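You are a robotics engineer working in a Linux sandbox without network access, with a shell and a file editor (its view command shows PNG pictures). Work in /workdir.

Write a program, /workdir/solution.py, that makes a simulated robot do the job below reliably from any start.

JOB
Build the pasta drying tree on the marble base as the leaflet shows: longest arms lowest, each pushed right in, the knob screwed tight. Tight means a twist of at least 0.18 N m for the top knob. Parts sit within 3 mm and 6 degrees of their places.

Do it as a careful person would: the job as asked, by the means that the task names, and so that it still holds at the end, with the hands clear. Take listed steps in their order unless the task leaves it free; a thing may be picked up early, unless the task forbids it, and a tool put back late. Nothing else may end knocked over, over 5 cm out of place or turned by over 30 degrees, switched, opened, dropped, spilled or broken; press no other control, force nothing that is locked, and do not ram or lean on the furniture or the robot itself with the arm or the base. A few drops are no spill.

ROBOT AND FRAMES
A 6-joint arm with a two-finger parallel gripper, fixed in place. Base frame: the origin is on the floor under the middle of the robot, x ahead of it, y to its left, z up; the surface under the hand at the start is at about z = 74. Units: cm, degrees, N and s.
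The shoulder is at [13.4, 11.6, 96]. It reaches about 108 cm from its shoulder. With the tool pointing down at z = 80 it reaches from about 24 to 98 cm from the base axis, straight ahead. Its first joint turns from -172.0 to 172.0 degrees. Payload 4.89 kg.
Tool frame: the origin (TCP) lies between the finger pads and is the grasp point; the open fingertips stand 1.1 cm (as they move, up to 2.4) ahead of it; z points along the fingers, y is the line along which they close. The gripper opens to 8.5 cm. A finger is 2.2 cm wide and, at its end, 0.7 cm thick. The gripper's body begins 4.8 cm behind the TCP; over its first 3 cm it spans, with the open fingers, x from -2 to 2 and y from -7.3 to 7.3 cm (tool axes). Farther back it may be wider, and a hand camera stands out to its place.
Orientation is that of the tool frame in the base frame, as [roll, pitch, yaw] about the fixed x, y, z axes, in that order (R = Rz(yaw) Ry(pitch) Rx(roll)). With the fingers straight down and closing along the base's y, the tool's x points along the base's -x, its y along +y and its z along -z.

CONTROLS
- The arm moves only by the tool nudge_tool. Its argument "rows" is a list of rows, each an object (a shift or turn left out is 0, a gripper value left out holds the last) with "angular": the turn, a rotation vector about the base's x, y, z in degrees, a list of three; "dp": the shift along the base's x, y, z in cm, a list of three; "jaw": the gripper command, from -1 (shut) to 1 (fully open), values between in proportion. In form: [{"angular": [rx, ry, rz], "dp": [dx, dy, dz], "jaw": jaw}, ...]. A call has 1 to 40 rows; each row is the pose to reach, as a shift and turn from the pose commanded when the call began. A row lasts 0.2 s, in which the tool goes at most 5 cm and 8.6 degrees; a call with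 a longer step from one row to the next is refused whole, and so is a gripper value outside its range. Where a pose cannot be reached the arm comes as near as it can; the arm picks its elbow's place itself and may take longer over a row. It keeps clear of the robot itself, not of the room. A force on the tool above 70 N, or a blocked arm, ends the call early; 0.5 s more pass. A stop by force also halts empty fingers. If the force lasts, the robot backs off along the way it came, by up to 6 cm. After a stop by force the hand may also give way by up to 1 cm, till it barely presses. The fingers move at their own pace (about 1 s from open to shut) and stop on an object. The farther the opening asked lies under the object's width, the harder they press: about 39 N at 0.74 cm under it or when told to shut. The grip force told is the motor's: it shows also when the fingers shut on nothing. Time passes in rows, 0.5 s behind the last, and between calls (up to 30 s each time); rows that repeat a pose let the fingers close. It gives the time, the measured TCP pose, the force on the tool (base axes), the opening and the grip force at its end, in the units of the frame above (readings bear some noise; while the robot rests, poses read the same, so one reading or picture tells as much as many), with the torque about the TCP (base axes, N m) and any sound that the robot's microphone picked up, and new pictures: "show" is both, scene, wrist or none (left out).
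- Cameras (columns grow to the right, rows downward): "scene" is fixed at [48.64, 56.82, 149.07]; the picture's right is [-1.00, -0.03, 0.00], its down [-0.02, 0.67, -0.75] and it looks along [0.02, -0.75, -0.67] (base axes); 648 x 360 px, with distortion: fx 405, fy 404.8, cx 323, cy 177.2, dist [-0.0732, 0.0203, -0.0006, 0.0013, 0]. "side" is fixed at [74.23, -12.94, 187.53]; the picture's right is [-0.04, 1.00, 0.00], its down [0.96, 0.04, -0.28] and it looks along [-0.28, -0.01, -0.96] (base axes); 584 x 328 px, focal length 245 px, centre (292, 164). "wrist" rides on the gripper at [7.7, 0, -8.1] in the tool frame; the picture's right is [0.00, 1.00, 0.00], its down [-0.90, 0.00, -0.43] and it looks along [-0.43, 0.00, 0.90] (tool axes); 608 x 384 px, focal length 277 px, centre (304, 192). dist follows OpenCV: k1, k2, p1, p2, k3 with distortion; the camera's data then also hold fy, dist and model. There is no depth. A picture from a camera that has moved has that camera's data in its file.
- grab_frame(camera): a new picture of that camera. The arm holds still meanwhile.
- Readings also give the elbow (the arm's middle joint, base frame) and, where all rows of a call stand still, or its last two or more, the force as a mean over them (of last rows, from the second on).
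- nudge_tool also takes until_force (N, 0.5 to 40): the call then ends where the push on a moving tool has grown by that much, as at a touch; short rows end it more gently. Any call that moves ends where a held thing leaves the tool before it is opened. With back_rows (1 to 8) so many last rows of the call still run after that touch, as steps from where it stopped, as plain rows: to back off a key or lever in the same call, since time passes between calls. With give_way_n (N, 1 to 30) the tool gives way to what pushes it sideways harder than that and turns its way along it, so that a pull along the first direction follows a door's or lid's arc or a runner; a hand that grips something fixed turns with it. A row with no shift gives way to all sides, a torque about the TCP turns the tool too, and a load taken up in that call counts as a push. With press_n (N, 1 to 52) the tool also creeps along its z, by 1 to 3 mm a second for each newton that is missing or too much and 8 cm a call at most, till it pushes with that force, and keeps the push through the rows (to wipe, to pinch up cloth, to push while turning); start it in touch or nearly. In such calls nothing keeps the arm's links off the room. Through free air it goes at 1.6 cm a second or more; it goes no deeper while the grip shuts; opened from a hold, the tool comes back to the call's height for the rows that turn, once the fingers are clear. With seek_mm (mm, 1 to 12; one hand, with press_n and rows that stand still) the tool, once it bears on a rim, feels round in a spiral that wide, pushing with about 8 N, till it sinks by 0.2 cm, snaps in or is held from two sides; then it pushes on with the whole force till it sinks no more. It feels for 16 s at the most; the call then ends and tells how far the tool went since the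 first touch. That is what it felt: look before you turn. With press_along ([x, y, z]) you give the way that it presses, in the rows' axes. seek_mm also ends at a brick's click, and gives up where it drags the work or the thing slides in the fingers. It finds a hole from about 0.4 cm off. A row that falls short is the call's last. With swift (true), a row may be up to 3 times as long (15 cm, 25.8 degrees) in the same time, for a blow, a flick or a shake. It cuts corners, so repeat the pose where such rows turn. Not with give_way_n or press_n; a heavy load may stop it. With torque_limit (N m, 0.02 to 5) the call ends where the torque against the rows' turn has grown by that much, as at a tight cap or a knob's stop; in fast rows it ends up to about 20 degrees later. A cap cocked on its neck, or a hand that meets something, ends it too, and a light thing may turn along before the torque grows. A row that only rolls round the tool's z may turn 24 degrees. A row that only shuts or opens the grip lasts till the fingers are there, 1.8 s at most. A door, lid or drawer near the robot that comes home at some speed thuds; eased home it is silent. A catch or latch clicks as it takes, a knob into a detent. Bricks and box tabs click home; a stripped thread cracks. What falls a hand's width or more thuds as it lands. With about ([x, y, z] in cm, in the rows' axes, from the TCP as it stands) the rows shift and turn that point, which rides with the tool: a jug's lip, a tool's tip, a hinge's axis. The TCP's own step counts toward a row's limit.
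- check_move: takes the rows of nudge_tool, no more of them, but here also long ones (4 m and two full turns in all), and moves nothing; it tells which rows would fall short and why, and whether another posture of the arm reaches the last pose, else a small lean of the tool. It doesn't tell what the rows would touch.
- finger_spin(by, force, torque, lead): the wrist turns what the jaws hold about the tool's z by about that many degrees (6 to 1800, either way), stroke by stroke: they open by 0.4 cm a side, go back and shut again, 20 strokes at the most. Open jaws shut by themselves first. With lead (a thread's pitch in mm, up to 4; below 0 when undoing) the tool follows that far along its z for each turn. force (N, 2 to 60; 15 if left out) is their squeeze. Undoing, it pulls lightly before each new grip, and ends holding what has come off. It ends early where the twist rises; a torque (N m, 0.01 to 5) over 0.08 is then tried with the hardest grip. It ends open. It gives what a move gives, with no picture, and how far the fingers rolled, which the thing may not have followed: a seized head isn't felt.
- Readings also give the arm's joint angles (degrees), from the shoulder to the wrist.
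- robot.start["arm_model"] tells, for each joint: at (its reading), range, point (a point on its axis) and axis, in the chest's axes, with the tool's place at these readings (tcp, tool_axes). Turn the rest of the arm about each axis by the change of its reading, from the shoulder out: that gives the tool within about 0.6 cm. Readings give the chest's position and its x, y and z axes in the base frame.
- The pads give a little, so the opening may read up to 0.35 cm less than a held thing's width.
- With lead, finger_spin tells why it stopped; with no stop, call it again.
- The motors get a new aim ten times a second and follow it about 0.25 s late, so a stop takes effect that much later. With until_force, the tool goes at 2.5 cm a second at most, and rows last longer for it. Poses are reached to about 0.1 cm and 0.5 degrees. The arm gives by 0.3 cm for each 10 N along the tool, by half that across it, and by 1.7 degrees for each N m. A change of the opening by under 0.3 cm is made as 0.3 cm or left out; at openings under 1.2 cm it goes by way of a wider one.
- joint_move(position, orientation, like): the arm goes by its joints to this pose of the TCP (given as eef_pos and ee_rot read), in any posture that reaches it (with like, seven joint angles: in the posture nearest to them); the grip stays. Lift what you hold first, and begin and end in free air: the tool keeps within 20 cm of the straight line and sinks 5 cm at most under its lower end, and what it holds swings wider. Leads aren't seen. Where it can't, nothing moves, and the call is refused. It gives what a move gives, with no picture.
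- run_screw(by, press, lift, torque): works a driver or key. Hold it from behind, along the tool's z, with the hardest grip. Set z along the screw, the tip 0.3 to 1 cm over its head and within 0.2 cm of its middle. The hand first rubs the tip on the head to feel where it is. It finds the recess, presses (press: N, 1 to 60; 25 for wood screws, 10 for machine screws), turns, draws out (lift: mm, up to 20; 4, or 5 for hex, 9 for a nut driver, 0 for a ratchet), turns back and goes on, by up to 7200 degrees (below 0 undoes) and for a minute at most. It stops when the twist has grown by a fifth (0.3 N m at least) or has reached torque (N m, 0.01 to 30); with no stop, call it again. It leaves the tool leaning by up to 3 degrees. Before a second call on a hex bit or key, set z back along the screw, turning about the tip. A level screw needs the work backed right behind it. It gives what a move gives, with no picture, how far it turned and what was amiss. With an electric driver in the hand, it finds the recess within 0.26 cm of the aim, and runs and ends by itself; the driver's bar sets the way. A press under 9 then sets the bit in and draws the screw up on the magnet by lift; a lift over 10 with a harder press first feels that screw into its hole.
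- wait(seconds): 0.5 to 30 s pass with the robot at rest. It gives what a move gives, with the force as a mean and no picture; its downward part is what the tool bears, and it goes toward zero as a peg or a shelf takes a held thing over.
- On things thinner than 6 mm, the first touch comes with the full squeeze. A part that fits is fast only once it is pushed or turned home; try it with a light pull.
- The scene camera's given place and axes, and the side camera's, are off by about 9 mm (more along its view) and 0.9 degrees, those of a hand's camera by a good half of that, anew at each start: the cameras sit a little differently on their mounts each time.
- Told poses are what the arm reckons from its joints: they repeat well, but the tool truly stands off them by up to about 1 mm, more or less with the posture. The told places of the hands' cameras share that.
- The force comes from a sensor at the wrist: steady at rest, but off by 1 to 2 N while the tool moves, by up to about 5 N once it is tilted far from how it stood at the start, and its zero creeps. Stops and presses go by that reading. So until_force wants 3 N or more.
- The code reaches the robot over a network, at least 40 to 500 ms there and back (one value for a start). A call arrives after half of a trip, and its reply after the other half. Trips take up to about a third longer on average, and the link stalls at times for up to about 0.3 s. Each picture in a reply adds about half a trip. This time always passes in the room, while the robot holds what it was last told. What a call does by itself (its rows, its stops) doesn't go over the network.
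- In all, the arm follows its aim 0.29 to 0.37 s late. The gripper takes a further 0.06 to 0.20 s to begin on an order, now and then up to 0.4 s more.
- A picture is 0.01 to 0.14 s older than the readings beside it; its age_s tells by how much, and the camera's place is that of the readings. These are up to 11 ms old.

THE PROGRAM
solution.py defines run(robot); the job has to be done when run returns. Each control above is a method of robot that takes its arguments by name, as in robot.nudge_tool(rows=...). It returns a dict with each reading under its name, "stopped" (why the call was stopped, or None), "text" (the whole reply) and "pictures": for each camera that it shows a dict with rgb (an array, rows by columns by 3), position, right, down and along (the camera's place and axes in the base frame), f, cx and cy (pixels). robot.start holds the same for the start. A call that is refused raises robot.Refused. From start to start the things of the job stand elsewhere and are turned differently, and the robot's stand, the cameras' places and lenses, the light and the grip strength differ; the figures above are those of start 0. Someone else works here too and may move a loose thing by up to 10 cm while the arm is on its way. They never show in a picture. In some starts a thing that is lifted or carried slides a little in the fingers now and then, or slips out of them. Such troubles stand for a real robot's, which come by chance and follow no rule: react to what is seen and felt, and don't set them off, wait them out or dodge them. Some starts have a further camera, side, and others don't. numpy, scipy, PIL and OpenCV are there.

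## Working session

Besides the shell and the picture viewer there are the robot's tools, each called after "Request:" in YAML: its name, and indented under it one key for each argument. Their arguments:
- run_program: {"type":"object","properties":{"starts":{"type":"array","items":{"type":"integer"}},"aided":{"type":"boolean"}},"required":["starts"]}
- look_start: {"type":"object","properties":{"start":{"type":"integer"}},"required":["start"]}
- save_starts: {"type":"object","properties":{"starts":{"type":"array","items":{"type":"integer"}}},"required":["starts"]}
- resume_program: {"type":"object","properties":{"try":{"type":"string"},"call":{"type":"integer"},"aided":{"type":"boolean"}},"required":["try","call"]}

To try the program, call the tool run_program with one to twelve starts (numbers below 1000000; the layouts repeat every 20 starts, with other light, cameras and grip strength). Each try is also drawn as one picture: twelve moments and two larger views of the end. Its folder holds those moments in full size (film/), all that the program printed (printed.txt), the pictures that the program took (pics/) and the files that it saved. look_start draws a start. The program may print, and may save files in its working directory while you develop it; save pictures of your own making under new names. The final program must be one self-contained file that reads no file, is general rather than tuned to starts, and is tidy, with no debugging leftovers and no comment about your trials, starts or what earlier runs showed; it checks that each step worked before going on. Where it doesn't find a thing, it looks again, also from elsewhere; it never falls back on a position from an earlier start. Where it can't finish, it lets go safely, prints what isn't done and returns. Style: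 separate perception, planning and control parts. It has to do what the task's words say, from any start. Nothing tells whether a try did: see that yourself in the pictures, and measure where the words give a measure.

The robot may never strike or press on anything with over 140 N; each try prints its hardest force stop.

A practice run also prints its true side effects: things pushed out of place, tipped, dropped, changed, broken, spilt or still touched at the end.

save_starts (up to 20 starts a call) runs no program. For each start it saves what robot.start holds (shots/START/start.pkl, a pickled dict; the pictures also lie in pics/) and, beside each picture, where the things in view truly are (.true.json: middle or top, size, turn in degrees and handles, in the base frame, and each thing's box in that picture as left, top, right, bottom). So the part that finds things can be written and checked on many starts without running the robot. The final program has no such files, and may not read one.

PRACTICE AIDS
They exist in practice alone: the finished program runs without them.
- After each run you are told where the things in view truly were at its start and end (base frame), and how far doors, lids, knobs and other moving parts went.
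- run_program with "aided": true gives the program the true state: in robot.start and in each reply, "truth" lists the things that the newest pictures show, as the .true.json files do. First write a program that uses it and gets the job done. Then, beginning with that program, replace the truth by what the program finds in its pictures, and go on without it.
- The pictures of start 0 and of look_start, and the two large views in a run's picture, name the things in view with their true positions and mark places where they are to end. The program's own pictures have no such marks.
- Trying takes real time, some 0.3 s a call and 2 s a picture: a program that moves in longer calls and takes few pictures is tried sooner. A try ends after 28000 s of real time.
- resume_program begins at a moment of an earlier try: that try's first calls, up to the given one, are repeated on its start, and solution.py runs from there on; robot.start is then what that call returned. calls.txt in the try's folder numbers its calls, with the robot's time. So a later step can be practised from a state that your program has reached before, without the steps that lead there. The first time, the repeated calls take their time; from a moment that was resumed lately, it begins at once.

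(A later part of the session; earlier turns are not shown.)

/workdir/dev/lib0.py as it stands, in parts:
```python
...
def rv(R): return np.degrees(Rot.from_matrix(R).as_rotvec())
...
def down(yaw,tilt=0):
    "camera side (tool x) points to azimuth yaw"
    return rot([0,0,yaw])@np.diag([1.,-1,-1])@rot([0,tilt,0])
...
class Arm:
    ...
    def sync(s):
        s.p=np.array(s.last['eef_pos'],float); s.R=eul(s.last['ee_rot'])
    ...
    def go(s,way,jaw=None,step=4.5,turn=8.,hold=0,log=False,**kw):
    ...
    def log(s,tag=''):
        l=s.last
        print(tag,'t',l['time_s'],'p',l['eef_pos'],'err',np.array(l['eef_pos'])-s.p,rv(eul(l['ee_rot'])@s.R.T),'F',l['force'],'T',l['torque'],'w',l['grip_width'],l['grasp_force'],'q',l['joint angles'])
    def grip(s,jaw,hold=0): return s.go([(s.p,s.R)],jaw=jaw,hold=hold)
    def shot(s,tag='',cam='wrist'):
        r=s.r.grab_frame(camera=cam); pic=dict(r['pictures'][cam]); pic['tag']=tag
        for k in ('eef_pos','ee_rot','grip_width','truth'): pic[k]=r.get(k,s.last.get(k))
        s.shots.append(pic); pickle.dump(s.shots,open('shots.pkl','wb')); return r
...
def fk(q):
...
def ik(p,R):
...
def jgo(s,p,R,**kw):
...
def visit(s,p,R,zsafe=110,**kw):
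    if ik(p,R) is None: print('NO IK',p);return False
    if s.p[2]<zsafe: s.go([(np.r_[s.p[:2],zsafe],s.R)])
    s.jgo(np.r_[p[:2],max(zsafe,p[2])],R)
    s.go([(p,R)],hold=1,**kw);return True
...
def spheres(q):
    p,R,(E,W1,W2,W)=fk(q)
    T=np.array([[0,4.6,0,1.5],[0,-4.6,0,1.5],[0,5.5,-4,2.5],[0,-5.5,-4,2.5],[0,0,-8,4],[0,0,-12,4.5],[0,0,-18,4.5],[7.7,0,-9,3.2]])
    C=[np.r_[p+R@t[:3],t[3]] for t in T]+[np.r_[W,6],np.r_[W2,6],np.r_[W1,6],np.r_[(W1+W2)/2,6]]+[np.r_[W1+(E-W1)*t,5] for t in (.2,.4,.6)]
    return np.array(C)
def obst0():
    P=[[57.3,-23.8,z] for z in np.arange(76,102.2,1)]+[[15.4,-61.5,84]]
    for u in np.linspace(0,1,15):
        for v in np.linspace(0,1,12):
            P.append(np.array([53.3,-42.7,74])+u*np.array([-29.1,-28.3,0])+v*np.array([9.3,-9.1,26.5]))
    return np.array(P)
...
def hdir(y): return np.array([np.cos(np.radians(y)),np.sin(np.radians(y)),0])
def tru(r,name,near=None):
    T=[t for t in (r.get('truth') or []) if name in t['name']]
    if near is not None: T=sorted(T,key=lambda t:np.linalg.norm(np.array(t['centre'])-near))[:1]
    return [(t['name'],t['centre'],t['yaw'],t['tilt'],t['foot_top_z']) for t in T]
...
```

Request:
resume_program:
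  try: "007_start0"
  call: 61
  aided: true

```text
start 0: the program ran to its end; ended at 146 s after 28 calls; force stops 0; side effects: none; picture: runs/008_start0/film.png
truly, at the start (base frame, cm): marble base middle [57.3, -23.8, 88.0], turned -136.0 degrees; long sleeve middle [15.4, -61.5, 79.0], turned -179.0 degrees; pale hub middle [75.7, -11.9, 75.2], turned 151.0 degrees; long arm middle [77.2, 9.7, 76.1], turned -60.0 degrees; long arm middle [28.3, -35.0, 76.1], turned -18.0 degrees; long arm middle [66.1, 3.3, 76.1], turned -60.0 degrees; long arm middle [26.3, -41.1, 76.1], turned -18.0 degrees; short sleeve middle [23.6, -58.0, 75.8], turned 81.0 degrees; dark hub middle [51.0, -9.3, 75.2], turned -33.0 degrees; medium arm middle [71.6, 6.5, 76.1], turned -60.0 degrees; medium arm middle [24.3, -47.1, 76.1], turned -18.0 degrees; medium arm middle [29.4, -32.0, 76.1], turned -18.0 degrees; medium arm middle [68.9, 4.9, 76.1], turned -60.0 degrees; short sleeve middle [62.0, -40.6, 75.8], turned 151.0 degrees; pale hub middle [94.3, -18.7, 75.2], turned -37.0 degrees; short arm middle [63.3, 1.7, 76.1], turned -60.0 degrees
truly, at the end (base frame, cm): marble base middle [57.3, -23.7, 88.0], turned -137.0 degrees; long sleeve middle [57.3, -23.7, 81.4], turned 173.0 degrees; pale hub middle [57.4, -23.7, 87.6], turned 178.0 degrees; long arm middle [77.2, 9.7, 76.1], turned -60.0 degrees; long arm middle [28.3, -35.0, 76.1], turned -18.0 degrees; long arm middle [57.6, -14.9, 87.2], turned -91.0 degrees; long arm middle [26.3, -41.1, 76.1], turned -18.0 degrees; short sleeve middle [23.6, -58.0, 75.8], turned 81.0 degrees; dark hub middle [51.0, -9.3, 75.2], turned -33.0 degrees; medium arm middle [71.6, 6.5, 76.1], turned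 -60.0 degrees; medium arm middle [24.3, -47.1, 76.1], turned -18.0 degrees; medium arm middle [29.4, -32.0, 76.1], turned -18.0 degrees; medium arm middle [68.9, 4.9, 76.1], turned -60.0 degrees; short sleeve middle [62.0, -40.6, 75.8], turned 151.0 degrees; pale hub middle [94.3, -18.7, 75.2], turned -37.0 degrees; short arm middle [63.3, 1.7, 76.1], turned -60.0 degrees
3.7, 87.6] ([57.5, -13.8, 87.7], -91.0, 6, [87.2, 88.3])
1.2 t 124.2 p [57.52, -13.25, 89.15] e [0.04 0.05 0.03] F [-2.4, 3.6, -0.9] T [-0.56, -0.24, 0.15] w 1.0 | 
    [('marble base', [57.3, -23.7, 88.0], -137.0, 0, [74.0, 102.1])] [57.3, -23.7, 87.6] ([57.5, -14.2, 87.7], -91.0, 6, [87.1, 88.3])
1.6 t 126.5 p [57.55, -13.64, 89.16] e [0.07 0.06 0.04] F [-2.4, 3.2, -0.5] T [-0.48, -0.24, 0.15] w 1.0 | 
    [('marble base', [57.3, -23.7, 88.0], -137.0, 0, [74.0, 102.1])] [57.3, -23.7, 87.6] ([57.5, -14.6, 87.7], -91.0, 6, [87.1, 88.3])
1.8 t 128.7 p [57.56, -13.82, 89.12] e [0.09 0.08 0.  ] F [-1.9, 3.6, -0.7] T [-0.53, -0.18, 0.1] w 1.0 | 
    [('marble base', [57.3, -23.7, 88.0], -137.0, 0, [74.0, 102.1])] [57.3, -23.7, 87.6] ([57.5, -14.8, 87.7], -91.0, 6, [87.1, 88.3])
2.0 t 131.0 p [57.57, -14.02, 89.14] e [0.1  0.08 0.02] F [-2.6, 4.8, -0.9] T [-0.46, -0.23, 0.11] w 1.0 | 
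    [('marble base', [57.3, -23.7, 88.0], -137.0, 0, [74.0, 102.1])] [57.4, -23.8, 87.6] ([57.5, -15.0, 87.7], -91.0, 6, [87.1, 88.3])
2.2 t 133.0 p [57.57, -14.04, 89.16] e [0.1  0.26 0.04] F [-3.1, 8.7, -1.0] T [-0.47, -0.25, 0.11] w 1.0 | 
    [('marble base', [57.3, -23.8, 88.0], -137.0, 0, [74.0, 102.1])] [57.4, -23.8, 87.7] ([57.5, -15.0, 87.7], -91.0, 6, [87.1, 88.3])
2.4 t 135.2 p [57.55, -14.22, 89.22] e [0.09 0.28 0.1 ] F [-2.9, 9.8, 0.8] T [-0.43, -0.24, 0.1] w 1.0 | 
    [('marble base', [57.3, -23.9, 88.1], -137.0, 1, [73.9, 102.3])] [57.3, -24.0, 87.7] ([57.5, -15.2, 87.8], -91.0, 6, [87.2, 88.4])
2.6 t 137.4 p [57.53, -14.41, 89.29] e [0.07 0.29 0.17] F [-3.2, 10.6, 2.0] T [-0.46, -0.24, 0.09] w 1.0 | 
    [('marble base', [57.3, -24.1, 88.2], -137.0, 2, [73.8, 102.5])] [57.3, -24.2, 87.8] ([57.5, -15.4, 87.9], -91.0, 6, [87.3, 88.4])
2.8 t 139.4 p [57.57, -14.62, 89.34] e [0.11 0.28 0.22] F [-3.3, 10.6, 1.9] T [-0.57, -0.25, 0.08] w 1.0 | 
    [('marble base', [57.3, -24.4, 88.3], -137.0, 3, [73.7, 102.8])] [57.3, -24.4, 87.9] ([57.5, -15.6, 87.9], -91.0, 6, [87.4, 88.5])
 t 142.1 p [57.57, -14.03, 89.19] e [0.1  0.07 0.07] F [-2.2, 3.7, -1.5] T [-0.3, -0.25, 0.14] w 1.0 | 
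 t 143.8 p [57.57, -14.03, 89.19] e [0.1  0.07 0.07] F [-2.5, 2.5, -0.4] T [-0.46, -0.27, 0.18] w 2.95 | 
 t 145.6 p [57.57, -10.53, 92.71] e [0.04 0.04 0.05] F [-2.6, 1.9, -0.8] T [-0.42, -0.27, 0.17] w 2.95 | 
[('marble base', [57.3, -23.7, 88.0], -137.0, 0, [74.0, 102.1])] [('pale hub', [57.4, -23.7, 87.6], 178.0, 1, [86.4, 88.9])] [('long arm', [57.6, -14.9, 87.2], -91.0, 10, [86.3, 88.2])]
```

```bash
cd /workdir; cat runs/008_start0/printed.txt | cut -c1-220 | head -12
```

```text
 t 113.8 p [57.61, -10.52, 89.19] e [0.08 0.08 0.07] F [-2.5, 2.7, 0.0] T [-0.42, -0.26, 0.17] w 1.0 | 
[('long arm', [57.6, -11.5, 87.7], -91.0, 6, [87.2, 88.3])]
0.0 t 117.3 p [57.56, -12.07, 89.18] e [0.05 0.03 0.06] F [-2.4, 3.4, -0.4] T [-0.49, -0.24, 0.14] w 1.0 | 
    [('marble base', [57.3, -23.7, 88.0], -137.0, 0, [74.0, 102.1])] [57.3, -23.8, 87.6] ([57.5, -13.0, 87.7], -91.0, 6, [87.2, 88.3])
0.4 t 119.5 p [57.58, -12.41, 89.16] e [0.08 0.09 0.04] F [-2.6, 3.2, -0.5] T [-0.49, -0.27, 0.16] w 1.0 | 
    [('marble base', [57.3, -23.7, 88.0], -137.0, 0, [74.0, 102.1])] [57.3, -23.7, 87.6] ([57.6, -13.4, 87.7], -91.0, 6, [87.2, 88.3])
0.8 t 121.9 p [57.52, -12.84, 89.15] e [0.03 0.06 0.03] F [-2.2, 3.4, -0.4] T [-0.49, -0.23, 0.13] w 1.0 | 
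    [('marble base', [57.3, -23.7, 88.0], -137.0, 0, [74.0, 102.1])] [57.3, -23.7, 87.6] ([57.5, -13.8, 87.7], -91.0, 6, [87.2, 88.3])
1.2 t 124.2 p [57.52, -13.25, 89.15] e [0.04 0.05 0.03] F [-2.4, 3.6, -0.9] T [-0.56, -0.24, 0.15] w 1.0 | 
    [('marble base', [57.3, -23.7, 88.0], -137.0, 0, [74.0, 102.1])] [57.3, -23.7, 87.6] ([57.5, -14.2, 87.7], -91.0, 6, [87.1, 88.3])
1.6 t 126.5 p [57.55, -13.64, 89.16] e [0.07 0.06 0.04] F [-2.4, 3.2, -0.5] T [-0.48, -0.24, 0.15] w 1.0 | 
    [('marble base', [57.3, -23.7, 88.0], -137.0, 0, [74.0, 102.1])] [57.3, -23.7, 87.6] ([57.5, -14.6, 87.7], -91.0, 6, [87.1, 88.3])
```

```bash
cd /workdir; cat > dev/e7.py <<'E'
def run(robot):
    a=Arm(robot);a.jaw=-1
    rod=np.array([57.3,-23.9,0])
    c=np.array([66.1,3.3,76.05]);R=down(300,45);p=c-hdir(300)*1.0+[0,0,1.5]
    tip=R.T@(c+hdir(300)*8-p)
    R=down(269,45);d=hdir(269)
    m=rod+[-.05,0,87.55]-hdir(269)*2.8
    def pose(s,dz=0): return m+d*s-R@tip+[0,0,dz],R
    def rep():
        print([x for x in a.last['text'].split('\n') if not x.startswith(('time','eef','ee_','force','torque','grip','grasp','joint','elbow','chest'))])
        r=a.shot('in');print('   ',tru(r,'base')[0][1:],tru(r,'pale',a.p)[0][1],tru(r,'long arm',a.p)[0][1:])
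    a.go([pose(-1.5)],hold=2,log=True)
    a.go([pose(2.0)],hold=2,step=.3,log=True);rep()
    for dz,s in ((-.3,2.0),(-.6,2.0),(-.9,2.0),(-.9,2.3),(-.9,2.6),(-.9,2.9)):
        a.go([pose(s,dz)],hold=3,step=.2);a.log(f'{s} {dz}');rep()
    a.go([pose(2.0,-.5),pose(2.0)],hold=3,step=.2,log=True);rep()
    a.go([pose(1.2)],hold=3,step=.2,log=True);rep()
    a.go([pose(-1.)],hold=3,step=.5,log=True)
    a.go([pose(2.8),pose(2.8),pose(2.0)],hold=3,step=4.9,log=True);rep()
    a.go([pose(1.2)],hold=3,step=.2,log=True);rep()
E
cat dev/lib0.py dev/e7.py > solution.py
```

```text
(no output)
```

Request:
resume_program:
  try: "007_start0"
  call: 61
  aided: true

```text
start 0: the program ran to its end; ended at 146 s after 24 calls; force stops 0; side effects: wh pt long2 is still touched; picture: runs/009_start0/film.png
truly, at the start (base frame, cm): marble base middle [57.3, -23.8, 88.0], turned -136.0 degrees; long sleeve middle [15.4, -61.5, 79.0], turned -179.0 degrees; pale hub middle [75.7, -11.9, 75.2], turned 151.0 degrees; long arm middle [77.2, 9.7, 76.1], turned -60.0 degrees; long arm middle [28.3, -35.0, 76.1], turned -18.0 degrees; long arm middle [66.1, 3.3, 76.1], turned -60.0 degrees; long arm middle [26.3, -41.1, 76.1], turned -18.0 degrees; short sleeve middle [23.6, -58.0, 75.8], turned 81.0 degrees; dark hub middle [51.0, -9.3, 75.2], turned -33.0 degrees; medium arm middle [71.6, 6.5, 76.1], turned -60.0 degrees; medium arm middle [24.3, -47.1, 76.1], turned -18.0 degrees; medium arm middle [29.4, -32.0, 76.1], turned -18.0 degrees; medium arm middle [68.9, 4.9, 76.1], turned -60.0 degrees; short sleeve middle [62.0, -40.6, 75.8], turned 151.0 degrees; pale hub middle [94.3, -18.7, 75.2], turned -37.0 degrees; short arm middle [63.3, 1.7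, 76.1], turned -60.0 degrees
truly, at the end (base frame, cm): marble base middle [57.2, -25.2, 88.0], turned -136.0 degrees; long sleeve middle [57.2, -25.1, 81.4], turned 174.0 degrees; pale hub middle [57.2, -25.2, 87.6], turned 179.0 degrees; long arm middle [77.2, 9.7, 76.1], turned -60.0 degrees; long arm middle [28.3, -35.0, 76.1], turned -18.0 degrees; long arm middle [57.4, -14.2, 87.6], turned -91.0 degrees; long arm middle [26.3, -41.1, 76.1], turned -18.0 degrees; short sleeve middle [23.6, -58.0, 75.8], turned 81.0 degrees; dark hub middle [51.0, -9.3, 75.2], turned -33.0 degrees; medium arm middle [71.6, 6.5, 76.1], turned -60.0 degrees; medium arm middle [24.3, -47.1, 76.1], turned -18.0 degrees; medium arm middle [29.4, -32.0, 76.1], turned -18.0 degrees; medium arm middle [68.9, 4.9, 76.1], turned -60.0 degrees; short sleeve middle [62.0, -40.6, 75.8], turned 151.0 degrees; pale hub middle [94.3, -18.7, 75.2], turned -37.0 degrees; short arm middle [63.3, 1.7, 76.1], turned -60.0 degrees
0, 7, [86.8, 88.1])
2.0 -0.6 t 122.0 p [57.46, -13.98, 88.6] e [0.04 0.12 0.15] F [-2.8, 5.6, 3.6] T [-0.61, -0.26, 0.16] w 1.0 | 
['mean force: [-3.02, 5.91, 3.68]']
    ([57.3, -23.7, 88.0], -137.0, 0, [74.0, 102.1]) [57.3, -23.7, 87.6] ([57.5, -14.9, 87.1], -91.0, 8, [86.1, 88.2])
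2.0 -0.9 t 124.2 p [57.51, -13.96, 88.45] e [0.09 0.14 0.3 ] F [-2.6, 5.9, 6.7] T [-0.71, -0.24, 0.1] w 1.0 | 
['mean force: [-2.87, 5.92, 6.7]']
    ([57.3, -23.7, 88.0], -137.0, 0, [74.0, 102.1]) [57.3, -23.7, 87.6] ([57.5, -15.0, 87.0], -91.0, 9, [85.7, 88.2])
2.3 -0.9 t 126.5 p [57.48, -13.97, 88.43] e [0.06 0.43 0.28] F [-1.7, 11.5, 6.6] T [-0.67, -0.25, 0.16] w 1.0 | 
['mean force: [-1.8, 11.24, 6.98]']
    ([57.3, -23.7, 88.0], -137.0, 0, [74.0, 102.1]) [57.3, -23.7, 87.6] ([57.5, -15.0, 86.9], -91.0, 9, [85.7, 88.2])
2.6 -0.9 t 128.7 p [57.5, -14.12, 88.52] e [0.09 0.58 0.37] F [-1.9, 17.7, 8.1] T [-0.51, -0.25, 0.1] w 1.0 | 
['mean force: [-1.88, 17.85, 8.29]']
    ([57.3, -23.9, 88.1], -137.0, 1, [73.9, 102.2]) [57.3, -23.9, 87.7] ([57.5, -15.1, 87.0], -91.0, 9, [85.8, 88.3])
2.9 -0.9 t 131.0 p [57.46, -14.34, 88.6] e [0.05 0.66 0.45] F [-2.8, 18.7, 8.8] T [-0.41, -0.21, 0.02] w 1.0 | 
['mean force: [-2.77, 18.97, 8.91]']
    ([57.3, -24.1, 88.1], -136.0, 1, [73.9, 102.4]) [57.3, -24.1, 87.7] ([57.4, -15.3, 87.1], -91.0, 9, [85.9, 88.4])
 t 134.4 p [57.44, -14.11, 89.06] e [ 0.02 -0.01  0.01] F [-2.7, 2.8, -1.7] T [-0.34, -0.28, 0.17] w 1.0 | 
['mean force: [-2.65, 3.0, -1.87]']
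    ([57.3, -23.8, 88.0], -136.0, 0, [74.0, 102.1]) [57.3, -23.8, 88.1] ([57.4, -15.1, 87.6], -91.0, 9, [86.5, 88.7])
 t 137.2 p [57.5, -13.24, 89.04] e [ 0.07  0.06 -0.01] F [-2.6, 2.7, -0.5] T [-0.4, -0.28, 0.17] w 1.0 | 
['mean force: [-2.72, 1.54, -0.45]']
    ([57.3, -23.8, 88.0], -136.0, 0, [74.0, 102.1]) [57.3, -23.8, 88.1] ([57.5, -14.2, 87.6], -91.0, 9, [86.4, 88.7])
 t 140.1 p [57.52, -11.04, 89.06] e [0.05 0.06 0.01] F [-2.4, 2.9, -0.3] T [-0.46, -0.24, 0.14] w 1.0 | 
 t 142.2 p [57.37, -14.0, 89.0] e [-0.05  0.1  -0.05] F [-2.1, 7.0, -2.2] T [-0.23, -0.26, 0.18] w 1.0 | 
['mean force: [-2.21, 6.85, -2.59]']
    ([57.2, -25.6, 88.2], -136.0, 2, [73.8, 102.5]) [57.2, -25.6, 87.9] ([57.4, -14.9, 87.5], -91.0, 12, [85.8, 89.2])
 t 145.0 p [57.46, -13.28, 89.08] e [0.03 0.02 0.03] F [-2.4, 2.4, -0.1] T [-0.38, -0.25, 0.15] w 1.0 | 
['mean force: [-2.43, 2.43, -0.21]']
    ([57.2, -25.2, 88.0], -136.0, 0, [74.0, 102.1]) [57.2, -25.2, 87.6] ([57.4, -14.2, 87.6], -91.0, 13, [85.8, 89.3])
```

```bash
cd /workdir; cat runs/009_start0/printed.txt | cut -c1-220 | head -22
```

```text
 t 113.8 p [57.49, -10.54, 89.15] e [0.01 0.06 0.1 ] F [-2.5, 2.9, 0.0] T [-0.44, -0.26, 0.17] w 1.0 | 
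 t 117.6 p [57.47, -14.01, 89.07] e [0.05 0.09 0.02] F [-2.4, 4.4, -0.8] T [-0.45, -0.25, 0.14] w 1.0 | 
['mean force: [-2.62, 3.83, -0.53]']
    ([57.3, -23.7, 88.0], -137.0, 0, [74.0, 102.1]) [57.3, -23.8, 87.6] ([57.4, -15.0, 87.6], -91.0, 6, [87.1, 88.2])
2.0 -0.3 t 119.8 p [57.47, -13.97, 88.89] e [0.05 0.13 0.14] F [-2.5, 3.7, 3.1] T [-0.64, -0.25, 0.15] w 1.0 | 
['mean force: [-2.56, 3.64, 2.85]']
    ([57.3, -23.7, 88.0], -137.0, 0, [74.0, 102.1]) [57.3, -23.7, 87.6] ([57.5, -15.0, 87.4], -91.0, 7, [86.8, 88.1])
2.0 -0.6 t 122.0 p [57.46, -13.98, 88.6] e [0.04 0.12 0.15] F [-2.8, 5.6, 3.6] T [-0.61, -0.26, 0.16] w 1.0 | 
['mean force: [-3.02, 5.91, 3.68]']
    ([57.3, -23.7, 88.0], -137.0, 0, [74.0, 102.1]) [57.3, -23.7, 87.6] ([57.5, -14.9, 87.1], -91.0, 8, [86.1, 88.2])
2.0 -0.9 t 124.2 p [57.51, -13.96, 88.45] e [0.09 0.14 0.3 ] F [-2.6, 5.9, 6.7] T [-0.71, -0.24, 0.1] w 1.0 | 
['mean force: [-2.87, 5.92, 6.7]']
    ([57.3, -23.7, 88.0], -137.0, 0, [74.0, 102.1]) [57.3, -23.7, 87.6] ([57.5, -15.0, 87.0], -91.0, 9, [85.7, 88.2])
2.3 -0.9 t 126.5 p [57.48, -13.97, 88.43] e [0.06 0.43 0.28] F [-1.7, 11.5, 6.6] T [-0.67, -0.25, 0.16] w 1.0 | 
['mean force: [-1.8, 11.24, 6.98]']
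    ([57.3, -23.7, 88.0], -137.0, 0, [74.0, 102.1]) [57.3, -23.7, 87.6] ([57.5, -15.0, 86.9], -91.0, 9, [85.7, 88.2])
2.6 -0.9 t 128.7 p [57.5, -14.12, 88.52] e [0.09 0.58 0.37] F [-1.9, 17.7, 8.1] T [-0.51, -0.25, 0.1] w 1.0 | 
['mean force: [-1.88, 17.85, 8.29]']
    ([57.3, -23.9, 88.1], -137.0, 1, [73.9, 102.2]) [57.3, -23.9, 87.7] ([57.5, -15.1, 87.0], -91.0, 9, [85.8, 88.3])
2.9 -0.9 t 131.0 p [57.46, -14.34, 88.6] e [0.05 0.66 0.45] F [-2.8, 18.7, 8.8] T [-0.41, -0.21, 0.02] w 1.0 | 
['mean force: [-2.77, 18.97, 8.91]']
    ([57.3, -24.1, 88.1], -136.0, 1, [73.9, 102.4]) [57.3, -24.1, 87.7] ([57.4, -15.3, 87.1], -91.0, 9, [85.9, 88.4])
```

View /workdir/runs/008_start0/film.png

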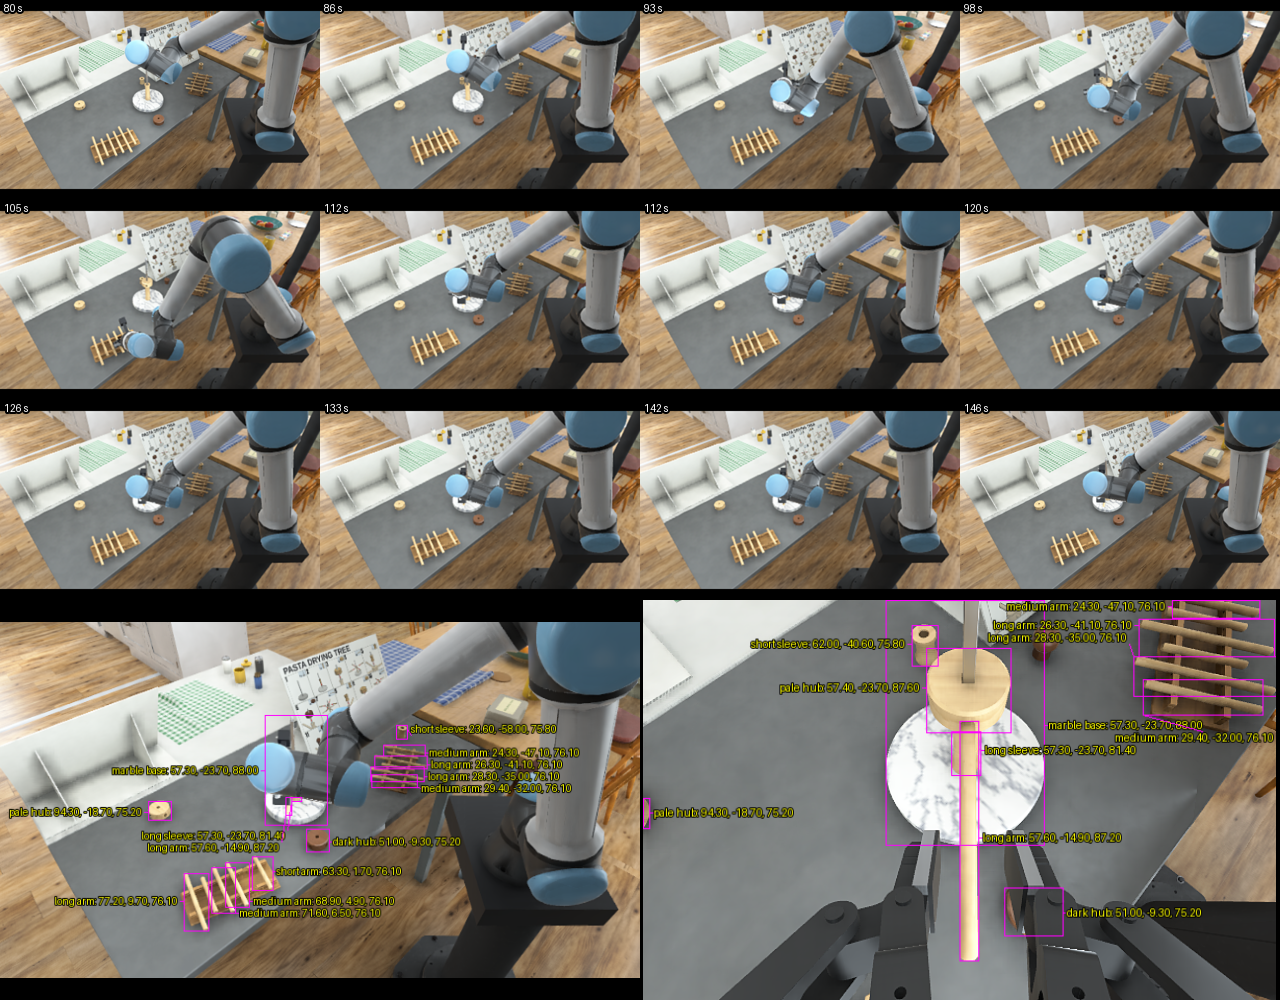

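```bash
cd /workdir; cat > dev/e8.py <<'E'
def run(robot):
    a=Arm(robot);a.jaw=-1
    rod=np.array([57.3,-23.9,0])
    c=np.array([66.1,3.3,76.05]);R=down(300,45);p=c-hdir(300)*1.0+[0,0,1.5]
    tip=R.T@(c+hdir(300)*8-p)
    R=down(269,45);d=hdir(269)
    m=rod+[-.05,0,87.55]-hdir(269)*2.8
    def pose(s,dz=0,pitch=0):
        R=down(269,45+pitch);return m+d*s-R@tip+[0,0,dz],R
    def rep():
        print([x for x in a.last['text'].split('\n') if not x.startswith(('time','eef','ee_','force','torque','grip','grasp','joint','elbow','chest'))])
        r=a.shot('in');print('   ',tru(r,'base')[0][1:],tru(r,'pale',a.p)[0][1],tru(r,'long arm',a.p)[0][1:])
    a.go([pose(-1.5)],hold=2)
    a.go([pose(.8)],hold=2,step=.3)
    for s in (2.6,3.2):
        a.go([pose(s),pose(s),pose(2.0)],hold=3,step=4.9,log=True);rep()
        a.go([pose(.8)],hold=3,step=.2,log=True);rep()
    a.go([pose(2.0)],hold=2,step=.3,log=True)
    for s,dz,pt in ((2.1,-.3,-1),(2.3,-.5,-3),(2.5,-.7,-4),(2.7,-.9,-5),(2.9,-1.1,-6)):
        a.go([pose(s,dz,pt)],hold=3,step=.2);a.log(f'{s} {dz}');rep()
E
cat dev/lib0.py dev/e8.py > solution.py
```

```text
(no output)
```

Request:
resume_program:
  try: "007_start0"
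  call: 61
  aided: true

```text
start 0: the program ran to its end; ended at 142 s after 21 calls; force stops 0; side effects: wh pt long2 is still touched; picture: runs/010_start0/film.png
truly, at the start (base frame, cm): marble base middle [57.3, -23.8, 88.0], turned -136.0 degrees; long sleeve middle [15.4, -61.5, 79.0], turned -179.0 degrees; pale hub middle [75.7, -11.9, 75.2], turned 151.0 degrees; long arm middle [77.2, 9.7, 76.1], turned -60.0 degrees; long arm middle [28.3, -35.0, 76.1], turned -18.0 degrees; long arm middle [66.1, 3.3, 76.1], turned -60.0 degrees; long arm middle [26.3, -41.1, 76.1], turned -18.0 degrees; short sleeve middle [23.6, -58.0, 75.8], turned 81.0 degrees; dark hub middle [51.0, -9.3, 75.2], turned -33.0 degrees; medium arm middle [71.6, 6.5, 76.1], turned -60.0 degrees; medium arm middle [24.3, -47.1, 76.1], turned -18.0 degrees; medium arm middle [29.4, -32.0, 76.1], turned -18.0 degrees; medium arm middle [68.9, 4.9, 76.1], turned -60.0 degrees; short sleeve middle [62.0, -40.6, 75.8], turned 151.0 degrees; pale hub middle [94.3, -18.7, 75.2], turned -37.0 degrees; short arm middle [63.3, 1.7, 76.1], turned -60.0 degrees
truly, at the end (base frame, cm): marble base middle [57.3, -24.4, 88.3], turned -137.0 degrees; long sleeve middle [57.3, -24.0, 81.6], turned 173.0 degrees; pale hub middle [57.3, -24.4, 87.9], turned 178.0 degrees; long arm middle [77.2, 9.7, 76.1], turned -60.0 degrees; long arm middle [28.3, -35.0, 76.1], turned -18.0 degrees; long arm middle [57.5, -15.6, 87.6], turned -91.0 degrees; long arm middle [26.3, -41.1, 76.1], turned -18.0 degrees; short sleeve middle [23.6, -58.0, 75.8], turned 81.0 degrees; dark hub middle [51.0, -9.3, 75.2], turned -33.0 degrees; medium arm middle [71.6, 6.5, 76.1], turned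 -60.0 degrees; medium arm middle [24.3, -47.1, 76.1], turned -18.0 degrees; medium arm middle [29.4, -32.0, 76.1], turned -18.0 degrees; medium arm middle [68.9, 4.9, 76.1], turned -60.0 degrees; short sleeve middle [62.0, -40.6, 75.8], turned 151.0 degrees; pale hub middle [94.3, -18.7, 75.2], turned -37.0 degrees; short arm middle [63.3, 1.7, 76.1], turned -60.0 degrees
 t 118.8 p [57.44, -14.02, 89.04] e [ 0.02  0.08 -0.01] F [-1.5, 4.1, -1.5] T [-0.31, -0.22, 0.15] w 1.0 | 
['mean force: [-1.46, 5.11, -1.31]']
    ([57.3, -23.7, 88.0], -137.0, 0, [74.0, 102.1]) [57.3, -23.8, 87.6] ([57.4, -15.0, 87.6], -91.0, 6, [87.0, 88.2])
 t 122.1 p [57.47, -12.81, 89.09] e [0.03 0.09 0.04] F [-2.2, 2.4, -0.5] T [-0.4, -0.25, 0.14] w 1.0 | 
['mean force: [-2.5, 2.42, -0.48]']
    ([57.3, -23.7, 88.0], -137.0, 0, [74.0, 102.1]) [57.3, -23.7, 87.6] ([57.4, -13.8, 87.6], -91.0, 6, [87.1, 88.2])
 t 124.5 p [57.43, -14.03, 89.0] e [ 0.01  0.07 -0.05] F [-1.2, 5.9, -2.1] T [-0.27, -0.23, 0.21] w 1.0 | 
['mean force: [-1.58, 6.66, -2.05]']
    ([57.3, -23.7, 88.0], -137.0, 0, [74.0, 102.1]) [57.3, -23.8, 87.6] ([57.4, -15.0, 87.5], -91.0, 7, [86.9, 88.2])
 t 127.8 p [57.49, -12.86, 89.09] e [0.05 0.04 0.04] F [-2.8, 2.1, -2.4] T [-0.32, -0.28, 0.17] w 1.0 | 
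['mean force: [-2.58, 1.74, -1.85]']
    ([57.3, -23.7, 88.0], -137.0, 0, [74.0, 102.1]) [57.3, -23.7, 87.7] ([57.5, -13.8, 87.6], -91.0, 7, [86.9, 88.3])
 t 130.4 p [57.44, -14.03, 89.08] e [0.02 0.07 0.03] F [-2.5, 5.3, -0.8] T [-0.46, -0.27, 0.18] w 1.0 | 
2.1 -0.3 t 132.1 p [57.47, -14.05, 89.07] e [0.05 0.18 0.16] F [-2.8, 8.5, 1.2] T [-0.53, -0.24, 0.11] w 1.0 | 
['mean force: [-2.77, 7.96, 1.06]']
    ([57.3, -23.7, 88.0], -137.0, 0, [74.0, 102.1]) [57.3, -23.8, 87.6] ([57.5, -15.0, 87.6], -91.0, 7, [87.0, 88.2])
2.3 -0.5 t 134.3 p [57.51, -14.18, 89.15] e [0.1  0.31 0.13] F [-3.1, 10.7, 1.9] T [-0.58, -0.27, 0.12] w 1.0 | 
['mean force: [-2.58, 10.29, 1.79]']
    ([57.3, -23.8, 88.1], -137.0, 0, [74.0, 102.1]) [57.3, -23.8, 87.6] ([57.5, -15.0, 87.6], -91.0, 7, [87.1, 88.2])
2.5 -0.7 t 136.6 p [57.5, -14.42, 89.19] e [0.09 0.31 0.22] F [-3.1, 11.5, 3.4] T [-0.49, -0.24, 0.05] w 1.0 | 
['mean force: [-3.01, 11.69, 3.46]']
    ([57.3, -24.1, 88.2], -137.0, 1, [73.9, 102.5]) [57.3, -24.1, 87.7] ([57.5, -15.3, 87.7], -91.0, 7, [87.0, 88.3])
2.7 -0.9 t 138.8 p [57.47, -14.62, 89.26] e [0.06 0.35 0.33] F [-2.1, 12.7, 4.5] T [-0.56, -0.23, 0.09] w 1.0 | 
['mean force: [-2.3, 12.58, 4.73]']
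    ([57.3, -24.2, 88.2], -137.0, 2, [73.8, 102.6]) [57.3, -24.2, 87.8] ([57.5, -15.4, 87.7], -91.0, 8, [87.0, 88.4])
2.9 -1.1 t 141.1 p [57.49, -14.79, 89.23] e [0.09 0.42 0.35] F [-2.7, 14.3, 5.2] T [-0.62, -0.28, 0.1] w 1.0 | 
['mean force: [-2.73, 13.84, 5.76]']
    ([57.3, -24.4, 88.3], -137.0, 3, [73.7, 102.8]) [57.3, -24.4, 87.9] ([57.5, -15.6, 87.6], -91.0, 9, [86.8, 88.5])
```

```bash
cd /workdir; cat runs/010_start0/printed.txt | cut -c1-220 | head -13
```

```text
 t 118.8 p [57.44, -14.02, 89.04] e [ 0.02  0.08 -0.01] F [-1.5, 4.1, -1.5] T [-0.31, -0.22, 0.15] w 1.0 | 
['mean force: [-1.46, 5.11, -1.31]']
    ([57.3, -23.7, 88.0], -137.0, 0, [74.0, 102.1]) [57.3, -23.8, 87.6] ([57.4, -15.0, 87.6], -91.0, 6, [87.0, 88.2])
 t 122.1 p [57.47, -12.81, 89.09] e [0.03 0.09 0.04] F [-2.2, 2.4, -0.5] T [-0.4, -0.25, 0.14] w 1.0 | 
['mean force: [-2.5, 2.42, -0.48]']
    ([57.3, -23.7, 88.0], -137.0, 0, [74.0, 102.1]) [57.3, -23.7, 87.6] ([57.4, -13.8, 87.6], -91.0, 6, [87.1, 88.2])
 t 124.5 p [57.43, -14.03, 89.0] e [ 0.01  0.07 -0.05] F [-1.2, 5.9, -2.1] T [-0.27, -0.23, 0.21] w 1.0 | 
['mean force: [-1.58, 6.66, -2.05]']
    ([57.3, -23.7, 88.0], -137.0, 0, [74.0, 102.1]) [57.3, -23.8, 87.6] ([57.4, -15.0, 87.5], -91.0, 7, [86.9, 88.2])
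 t 127.8 p [57.49, -12.86, 89.09] e [0.05 0.04 0.04] F [-2.8, 2.1, -2.4] T [-0.32, -0.28, 0.17] w 1.0 | 
['mean force: [-2.58, 1.74, -1.85]']
    ([57.3, -23.7, 88.0], -137.0, 0, [74.0, 102.1]) [57.3, -23.7, 87.7] ([57.5, -13.8, 87.6], -91.0, 7, [86.9, 88.3])
 t 130.4 p [57.44, -14.03, 89.08] e [0.02 0.07 0.03] F [-2.5, 5.3, -0.8] T [-0.46, -0.27, 0.18] w 1.0 | 
```

```bash
cd /workdir; python3 - <<'E'
exec(open('dev/lib0.py').read())
print(ik([57.4,-17.1,92.8],down(269,60)),ik([57.34,-20.88,90.16],down(269,60)),ik([57.31,-23.08,88.76],down(269,60)))
for n,c,z in (('s1',[62,-40.6],76.5),('dk',[51,-9.3],76.3),('s2',[23.6,-58],76.5),('h2',[94.3,-18.7],76.3)):
    o=[]
    for y in range(2,360,15):
        R=down(y,58);p=np.r_[c,z]-hdir(y)*.8;q=ik(p,R)
        if q is None: continue
        C=spheres(q);P=obst0()
        cl=round(float((np.linalg.norm(C[:,None,:3]-P,axis=2)-C[:,3:]).min()))
        if cl>1:o.append((y,cl,round(float((C[8:,2]-74).min())),int(q[4])))
    print(n,o)
E
tail -2 runs/008_start0/calls.txt
```

```text
[ -10.692   25.478  119.906  161.641  148.613 -108.858] [ -14.928   30.489  120.274  173.395  147.2   -116.38 ] [ -17.362   33.344  119.969  179.322  146.197 -120.421]
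s1 [(182, 4, 15, 121), (197, 4, 15, 130)]
dk [(2, 11, 8, 45), (17, 9, 12, 34), (32, 8, 15, 32), (47, 7, 15, 35), (62, 6, 15, 41), (77, 5, 15, 48), (182, 2, 15, 107), (197, 5, 15, 116), (212, 9, 15, 124), (227, 11, 15, 133), (242, 12, 15, 140), (257, 13, 15, 146), (272, 14, 14, 147), (287, 15, 10, 142), (302, 15, 8, 130), (317, 14, 7, 112)]
s2 [(62, 2, 15, 70), (77, 2, 15, 79), (212, 3, 13, 147), (227, 4, 10, 140), (242, 5, 8, 128), (257, 5, 7, 111), (287, 6, 7, 73), (302, 4, 8, 55), (317, 4, 9, 41), (332, 3, 13, 33), (347, 2, 15, 32)]
h2 [(32, 3, 10, 39), (47, 4, 13, 33), (62, 4, 15, 32), (272, 13, 13, 146), (287, 12, 9, 140), (302, 10, 8, 128), (317, 7, 7, 114)]
88 145.6 s nudge_tool
89 145.8 s grab_frame
```

```bash
cd /workdir; cat > dev/e9.py <<'E'
import time
def extra(l): return [x for x in l['text'].split('\n') if not x.startswith(('time','eef','ee_','force','torque','grip','grasp','joint','elbow','chest'))]
def run(robot):
    a=Arm(robot);a.jaw=1
    rod=np.array([57.3,-23.8,0])
    a.go([(a.p+[0,3,18],a.R)])
    t=time.time()
    for tgt in ([57.4,-17.1,92.8],[57.4,-12,92.8],[57.4,-12,110]):
        r=robot.check_move(rows=[dict(dp=(np.array(tgt)-a.p).tolist(),angular=rv(down(269,60)@a.R.T).tolist())]);print(r)
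    print(time.time()-t)
    def part(c,yg,yr,zg,zseat,off,tilt=58):
        R=down(yg,tilt);p=np.r_[c,zg]-hdir(yg)*.8;h=zg-74
        a.jaw=1
        a.visit(p+[0,0,5],R,zsafe=110);a.shot('pre')
        a.go([(p,R)],hold=1,step=.5,until_force=6,log=True);a.grip(-1);a.shot('held')
        a.go([(p+[0,0,3],R)])
        def at(z): return rod+off-hdir(yr)*.8+[0,0,z+h],down(yr,tilt)
        a.visit(*at(102.6),zsafe=110,log=True);a.shot('above')
        for k in range(4):
            a.go([(np.r_[a.p[:2],zseat+h-.5],a.R)],step=.2 if a.p[2]-h>100 else .4,until_force=5,log=True)
            if a.p[2]-h<zseat+.3: break
            a.last=robot.nudge_tool(rows=[dict(jaw=-1)]*3,press_n=8,seek_mm=4,press_along=[0,0,-1]);a.sync();a.log('seek');print(extra(a.last))
        a.shot('down');a.grip(1);a.go([(a.p-hdir(yr)*4+[0,0,3],a.R)],log=True);print(extra(a.last));r=a.shot('left');print(tru(r,'base'),tru(r,'',rod+[0,0,zseat+1.5]))
        a.go([(np.r_[a.p[:2],110],a.R)])
    part([62,-40.6],190,224,76.6,88.8,np.array([.0,-.1,0]))
    part([51,-9.3],282,268,76.3,92.4,np.array([.2,.1,0]))
    part([23.6,-58],227,224,76.6,94.8,np.array([.3,0,0]))
    part([94.3,-18.7],300,268-23,76.3,98.4,np.array([-.2,.2,0]))
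E
cat dev/lib0.py dev/e9.py > solution.py
```

```text
(no output)
```

Request:
resume_program:
  try: "008_start0"
  call: 89
  aided: true

```text
start 0: the program crashed; ended at 160 s after 11 calls; force stops 1, the hardest at 70 N; side effects: none; picture: runs/011_start0/film.png
truly, at the start (base frame, cm): marble base middle [57.3, -23.8, 88.0], turned -136.0 degrees; long sleeve middle [15.4, -61.5, 79.0], turned -179.0 degrees; pale hub middle [75.7, -11.9, 75.2], turned 151.0 degrees; long arm middle [77.2, 9.7, 76.1], turned -60.0 degrees; long arm middle [28.3, -35.0, 76.1], turned -18.0 degrees; long arm middle [66.1, 3.3, 76.1], turned -60.0 degrees; long arm middle [26.3, -41.1, 76.1], turned -18.0 degrees; short sleeve middle [23.6, -58.0, 75.8], turned 81.0 degrees; dark hub middle [51.0, -9.3, 75.2], turned -33.0 degrees; medium arm middle [71.6, 6.5, 76.1], turned -60.0 degrees; medium arm middle [24.3, -47.1, 76.1], turned -18.0 degrees; medium arm middle [29.4, -32.0, 76.1], turned -18.0 degrees; medium arm middle [68.9, 4.9, 76.1], turned -60.0 degrees; short sleeve middle [62.0, -40.6, 75.8], turned 151.0 degrees; pale hub middle [94.3, -18.7, 75.2], turned -37.0 degrees; short arm middle [63.3, 1.7, 76.1], turned -60.0 degrees
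truly, at the end (base frame, cm): marble base middle [56.6, -26.7, 88.0], turned -118.0 degrees; long sleeve middle [56.6, -26.7, 81.4], turned -166.0 degrees; pale hub middle [56.7, -26.7, 87.6], turned -163.0 degrees; long arm middle [77.2, 9.7, 76.1], turned -60.0 degrees; long arm middle [28.3, -35.0, 76.1], turned -18.0 degrees; long arm middle [53.9, -17.8, 87.0], turned -73.0 degrees; long arm middle [26.3, -41.1, 76.1], turned -18.0 degrees; short sleeve middle [23.6, -58.0, 75.8], turned 81.0 degrees; dark hub middle [51.0, -9.3, 75.2], turned -33.0 degrees; medium arm middle [71.6, 6.5, 76.1], turned -60.0 degrees; medium arm middle [24.3, -47.1, 76.1], turned -18.0 degrees; medium arm middle [29.4, -32.0, 76.1], turned -18.0 degrees; medium arm middle [68.9, 4.9, 76.1], turned -60.0 degrees; short sleeve middle [62.0, -40.7, 75.8], turned 151.0 degrees; pale hub middle [94.3, -18.7, 75.2], turned -37.0 degrees; short arm middle [63.3, 1.7, 76.1], turned -60.0 degrees
, -14.9, 87.2], 'size': [16.0, 1.0, 1.0], 'yaw': -91.0, 'tilt': 10, 'foot_top_z': [86.3, 88.2]}, {'name': 'long arm', 'centre': [26.3, -41.1, 76.1], 'size': [16.0, 1.0, 1.0], 'yaw': -18.0, 'tilt': 6, 'foot_top_z': [75.5, 76.6]}, {'name': 'short sleeve', 'centre': [23.6, -58.0, 75.8], 'size': [3.0, 3.0, 3.6], 'yaw': 81.0, 'tilt': 0, 'foot_top_z': [74.0, 77.6]}, {'name': 'dark hub', 'centre': [51.0, -9.3, 75.2], 'size': [5.6, 5.6, 2.4], 'yaw': -33.0, 'tilt': 0, 'foot_top_z': [74.0, 76.4]}, {'name': 'medium arm', 'centre': [71.6, 6.5, 76.1], 'size': [13.0, 1.0, 1.0], 'yaw': -60.0, 'tilt': 7, 'foot_top_z': [75.5, 76.7]}, {'name': 'medium arm', 'centre': [24.3, -47.1, 76.1], 'size': [13.0, 1.0, 1.0], 'yaw': -18.0, 'tilt': 7, 'foot_top_z': [75.5, 76.7]}, {'name': 'medium arm', 'centre': [29.4, -32.0,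 76.1], 'size': [13.0, 1.0, 1.0], 'yaw': -18.0, 'tilt': 7, 'foot_top_z': [75.5, 76.7]}, {'name': 'medium arm', 'centre': [68.9, 4.9, 76.1], 'size': [13.0, 1.0, 1.0], 'yaw': -60.0, 'tilt': 7, 'foot_top_z': [75.5, 76.7]}, {'name': 'short sleeve', 'centre': [62.0, -40.6, 75.8], 'size': [3.0, 3.0, 3.6], 'yaw': 151.0, 'tilt': 0, 'foot_top_z': [74.0, 77.6]}, {'name': 'pale hub', 'centre': [94.3, -18.7, 75.2], 'size': [5.6, 5.6, 2.4], 'yaw': -37.0, 'tilt': 0, 'foot_top_z': [74.0, 76.4]}, {'name': 'short arm', 'centre': [63.3, 1.7, 76.1], 'size': [10.0, 1.0, 1.0], 'yaw': -60.0, 'tilt': 7, 'foot_top_z': [75.5, 76.7]}], 'pictures': {}}
1.3400311470031738
NO IK [ 62.788 -40.461 110.   ]
 t 153.2 p [61.2, -30.56, 90.08] e [-1.59  9.9  13.48] F [-0.4, 0.9, 1.4] T [-0.15, -0.14, 0.05] w 8.53 | stopped in row 6: the force on the tool changed by as much a
Traceback (most recent call last):
  File "solution.py", line 143, in run
    part([62,-40.6],190,224,76.6,88.8,np.array([.0,-.1,0]))
    ~~~~^^^^^^^^^^^^^^^^^^^^^^^^^^^^^^^^^^^^^^^^^^^^^^^^^^^
  File "solution.py", line 136, in part
    a.visit(*at(102.6),zsafe=110,log=True);a.shot('above')
    ~~~~~~~^^^^^^^^^^^^^^^^^^^^^^^^^^^^^^^
  File "solution.py", line 90, in visit
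    s.jgo(np.r_[p[:2],max(zsafe,p[2])],R)
    ~~~~~^^^^^^^^^^^^^^^^^^^^^^^^^^^^^^^^
  File "solution.py", line 75, in jgo
    n=int(np.abs(q1-q0).max()/1.)+2
                 ~~^~~
TypeError: unsupported operand type(s) for -: 'float' and 'NoneType'
```

```bash
cd /workdir; cat runs/011_start0/printed.txt | cut -c1-420 | head -32
```

```text
{'stopped': None, 'text': "would fall short: row 1 (row 1: the arm would meet the robot's body; short by 3.7 cm and 3.0 degrees; no clear posture reaches the last pose from here; it does with the tool turned by [0.0, -7.0, 13.0] degrees about the base axes)", 'would fall short': "row 1 (row 1: the arm would meet the robot's body; short by 3.7 cm and 3.0 degrees; no clear posture reaches the last pose from here; it do
{'stopped': None, 'text': "would fall short: row 1 (row 1: the arm would meet the robot's body; short by 2.2 cm and 2.0 degrees; no clear posture reaches the last pose from here; it does with the tool turned by [0.0, -7.0, 13.0] degrees about the base axes)", 'would fall short': "row 1 (row 1: the arm would meet the robot's body; short by 2.2 cm and 2.0 degrees; no clear posture reaches the last pose from here; it do
{'stopped': None, 'text': "would fall short: row 1 (row 1: the arm would meet the robot's body; short by 0.4 cm and 1.0 degrees; no clear posture reaches the last pose from here; it does with the tool turned by [0.0, -7.0, 13.0] degrees about the base axes)", 'would fall short': "row 1 (row 1: the arm would meet the robot's body; short by 0.4 cm and 1.0 degrees; no clear posture reaches the last pose from here; it do
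1.3400311470031738
NO IK [ 62.788 -40.461 110.   ]
 t 153.2 p [61.2, -30.56, 90.08] e [-1.59  9.9  13.48] F [-0.4, 0.9, 1.4] T [-0.15, -0.14, 0.05] w 8.53 | stopped in row 6: the force on the tool changed by as much a
Traceback (most recent call last):
  File "solution.py", line 143, in run
    part([62,-40.6],190,224,76.6,88.8,np.array([.0,-.1,0]))
    ~~~~^^^^^^^^^^^^^^^^^^^^^^^^^^^^^^^^^^^^^^^^^^^^^^^^^^^
  File "solution.py", line 136, in part
    a.visit(*at(102.6),zsafe=110,log=True);a.shot('above')
    ~~~~~~~^^^^^^^^^^^^^^^^^^^^^^^^^^^^^^^
  File "solution.py", line 90, in visit
    s.jgo(np.r_[p[:2],max(zsafe,p[2])],R)
    ~~~~~^^^^^^^^^^^^^^^^^^^^^^^^^^^^^^^^
  File "solution.py", line 75, in jgo
    n=int(np.abs(q1-q0).max()/1.)+2
                 ~~^~~
TypeError: unsupported operand type(s) for -: 'float' and 'NoneType'
```

```bash
cd /workdir; cat > dev/e10.py <<'E'
import re
def run(robot):
    a=Arm(robot)
    q0=np.array([10,10,80,90,90,0.])
    a.go([(a.p+[0,0,10],a.R)]);a.jgo(*fk(q0)[:2],log=True)
    def chk(Q):
        rows=[]
        for q in Q:
            p,R,_=fk(q);rows.append(dict(dp=(p-a.p).tolist(),angular=rv(R@a.R.T).tolist()))
        t=robot.check_move(rows=rows)['text']
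        m=re.search(r'short: rows? (\d+)',t)
        return (int(m.group(1)) if m else None),t
    for end in (168,6):
      print('q5 ->',end)
      for q4 in (30,60,90,120,150,180,210,240):
        o=[]
        for q6 in (-170,-135,-90,-45,0,45,90,135,170):
            q1=np.array([10,10,80,q4,90,q6]);q2=q1.copy();q2[4]=end
            Q=list(np.linspace(q0,q1,14)[1:])+list(np.linspace(q1,q2,28)[1:])
            n,t=chk(Q)
            o.append('  - ' if n is None else ('T%3d'%n if n<=13 else '%4d'%Q[n-1][4]))
        print(q4,' '.join(o))
    print(t)
E
cat dev/lib0.py dev/e10.py > solution.py
```

```text
(no output)
```

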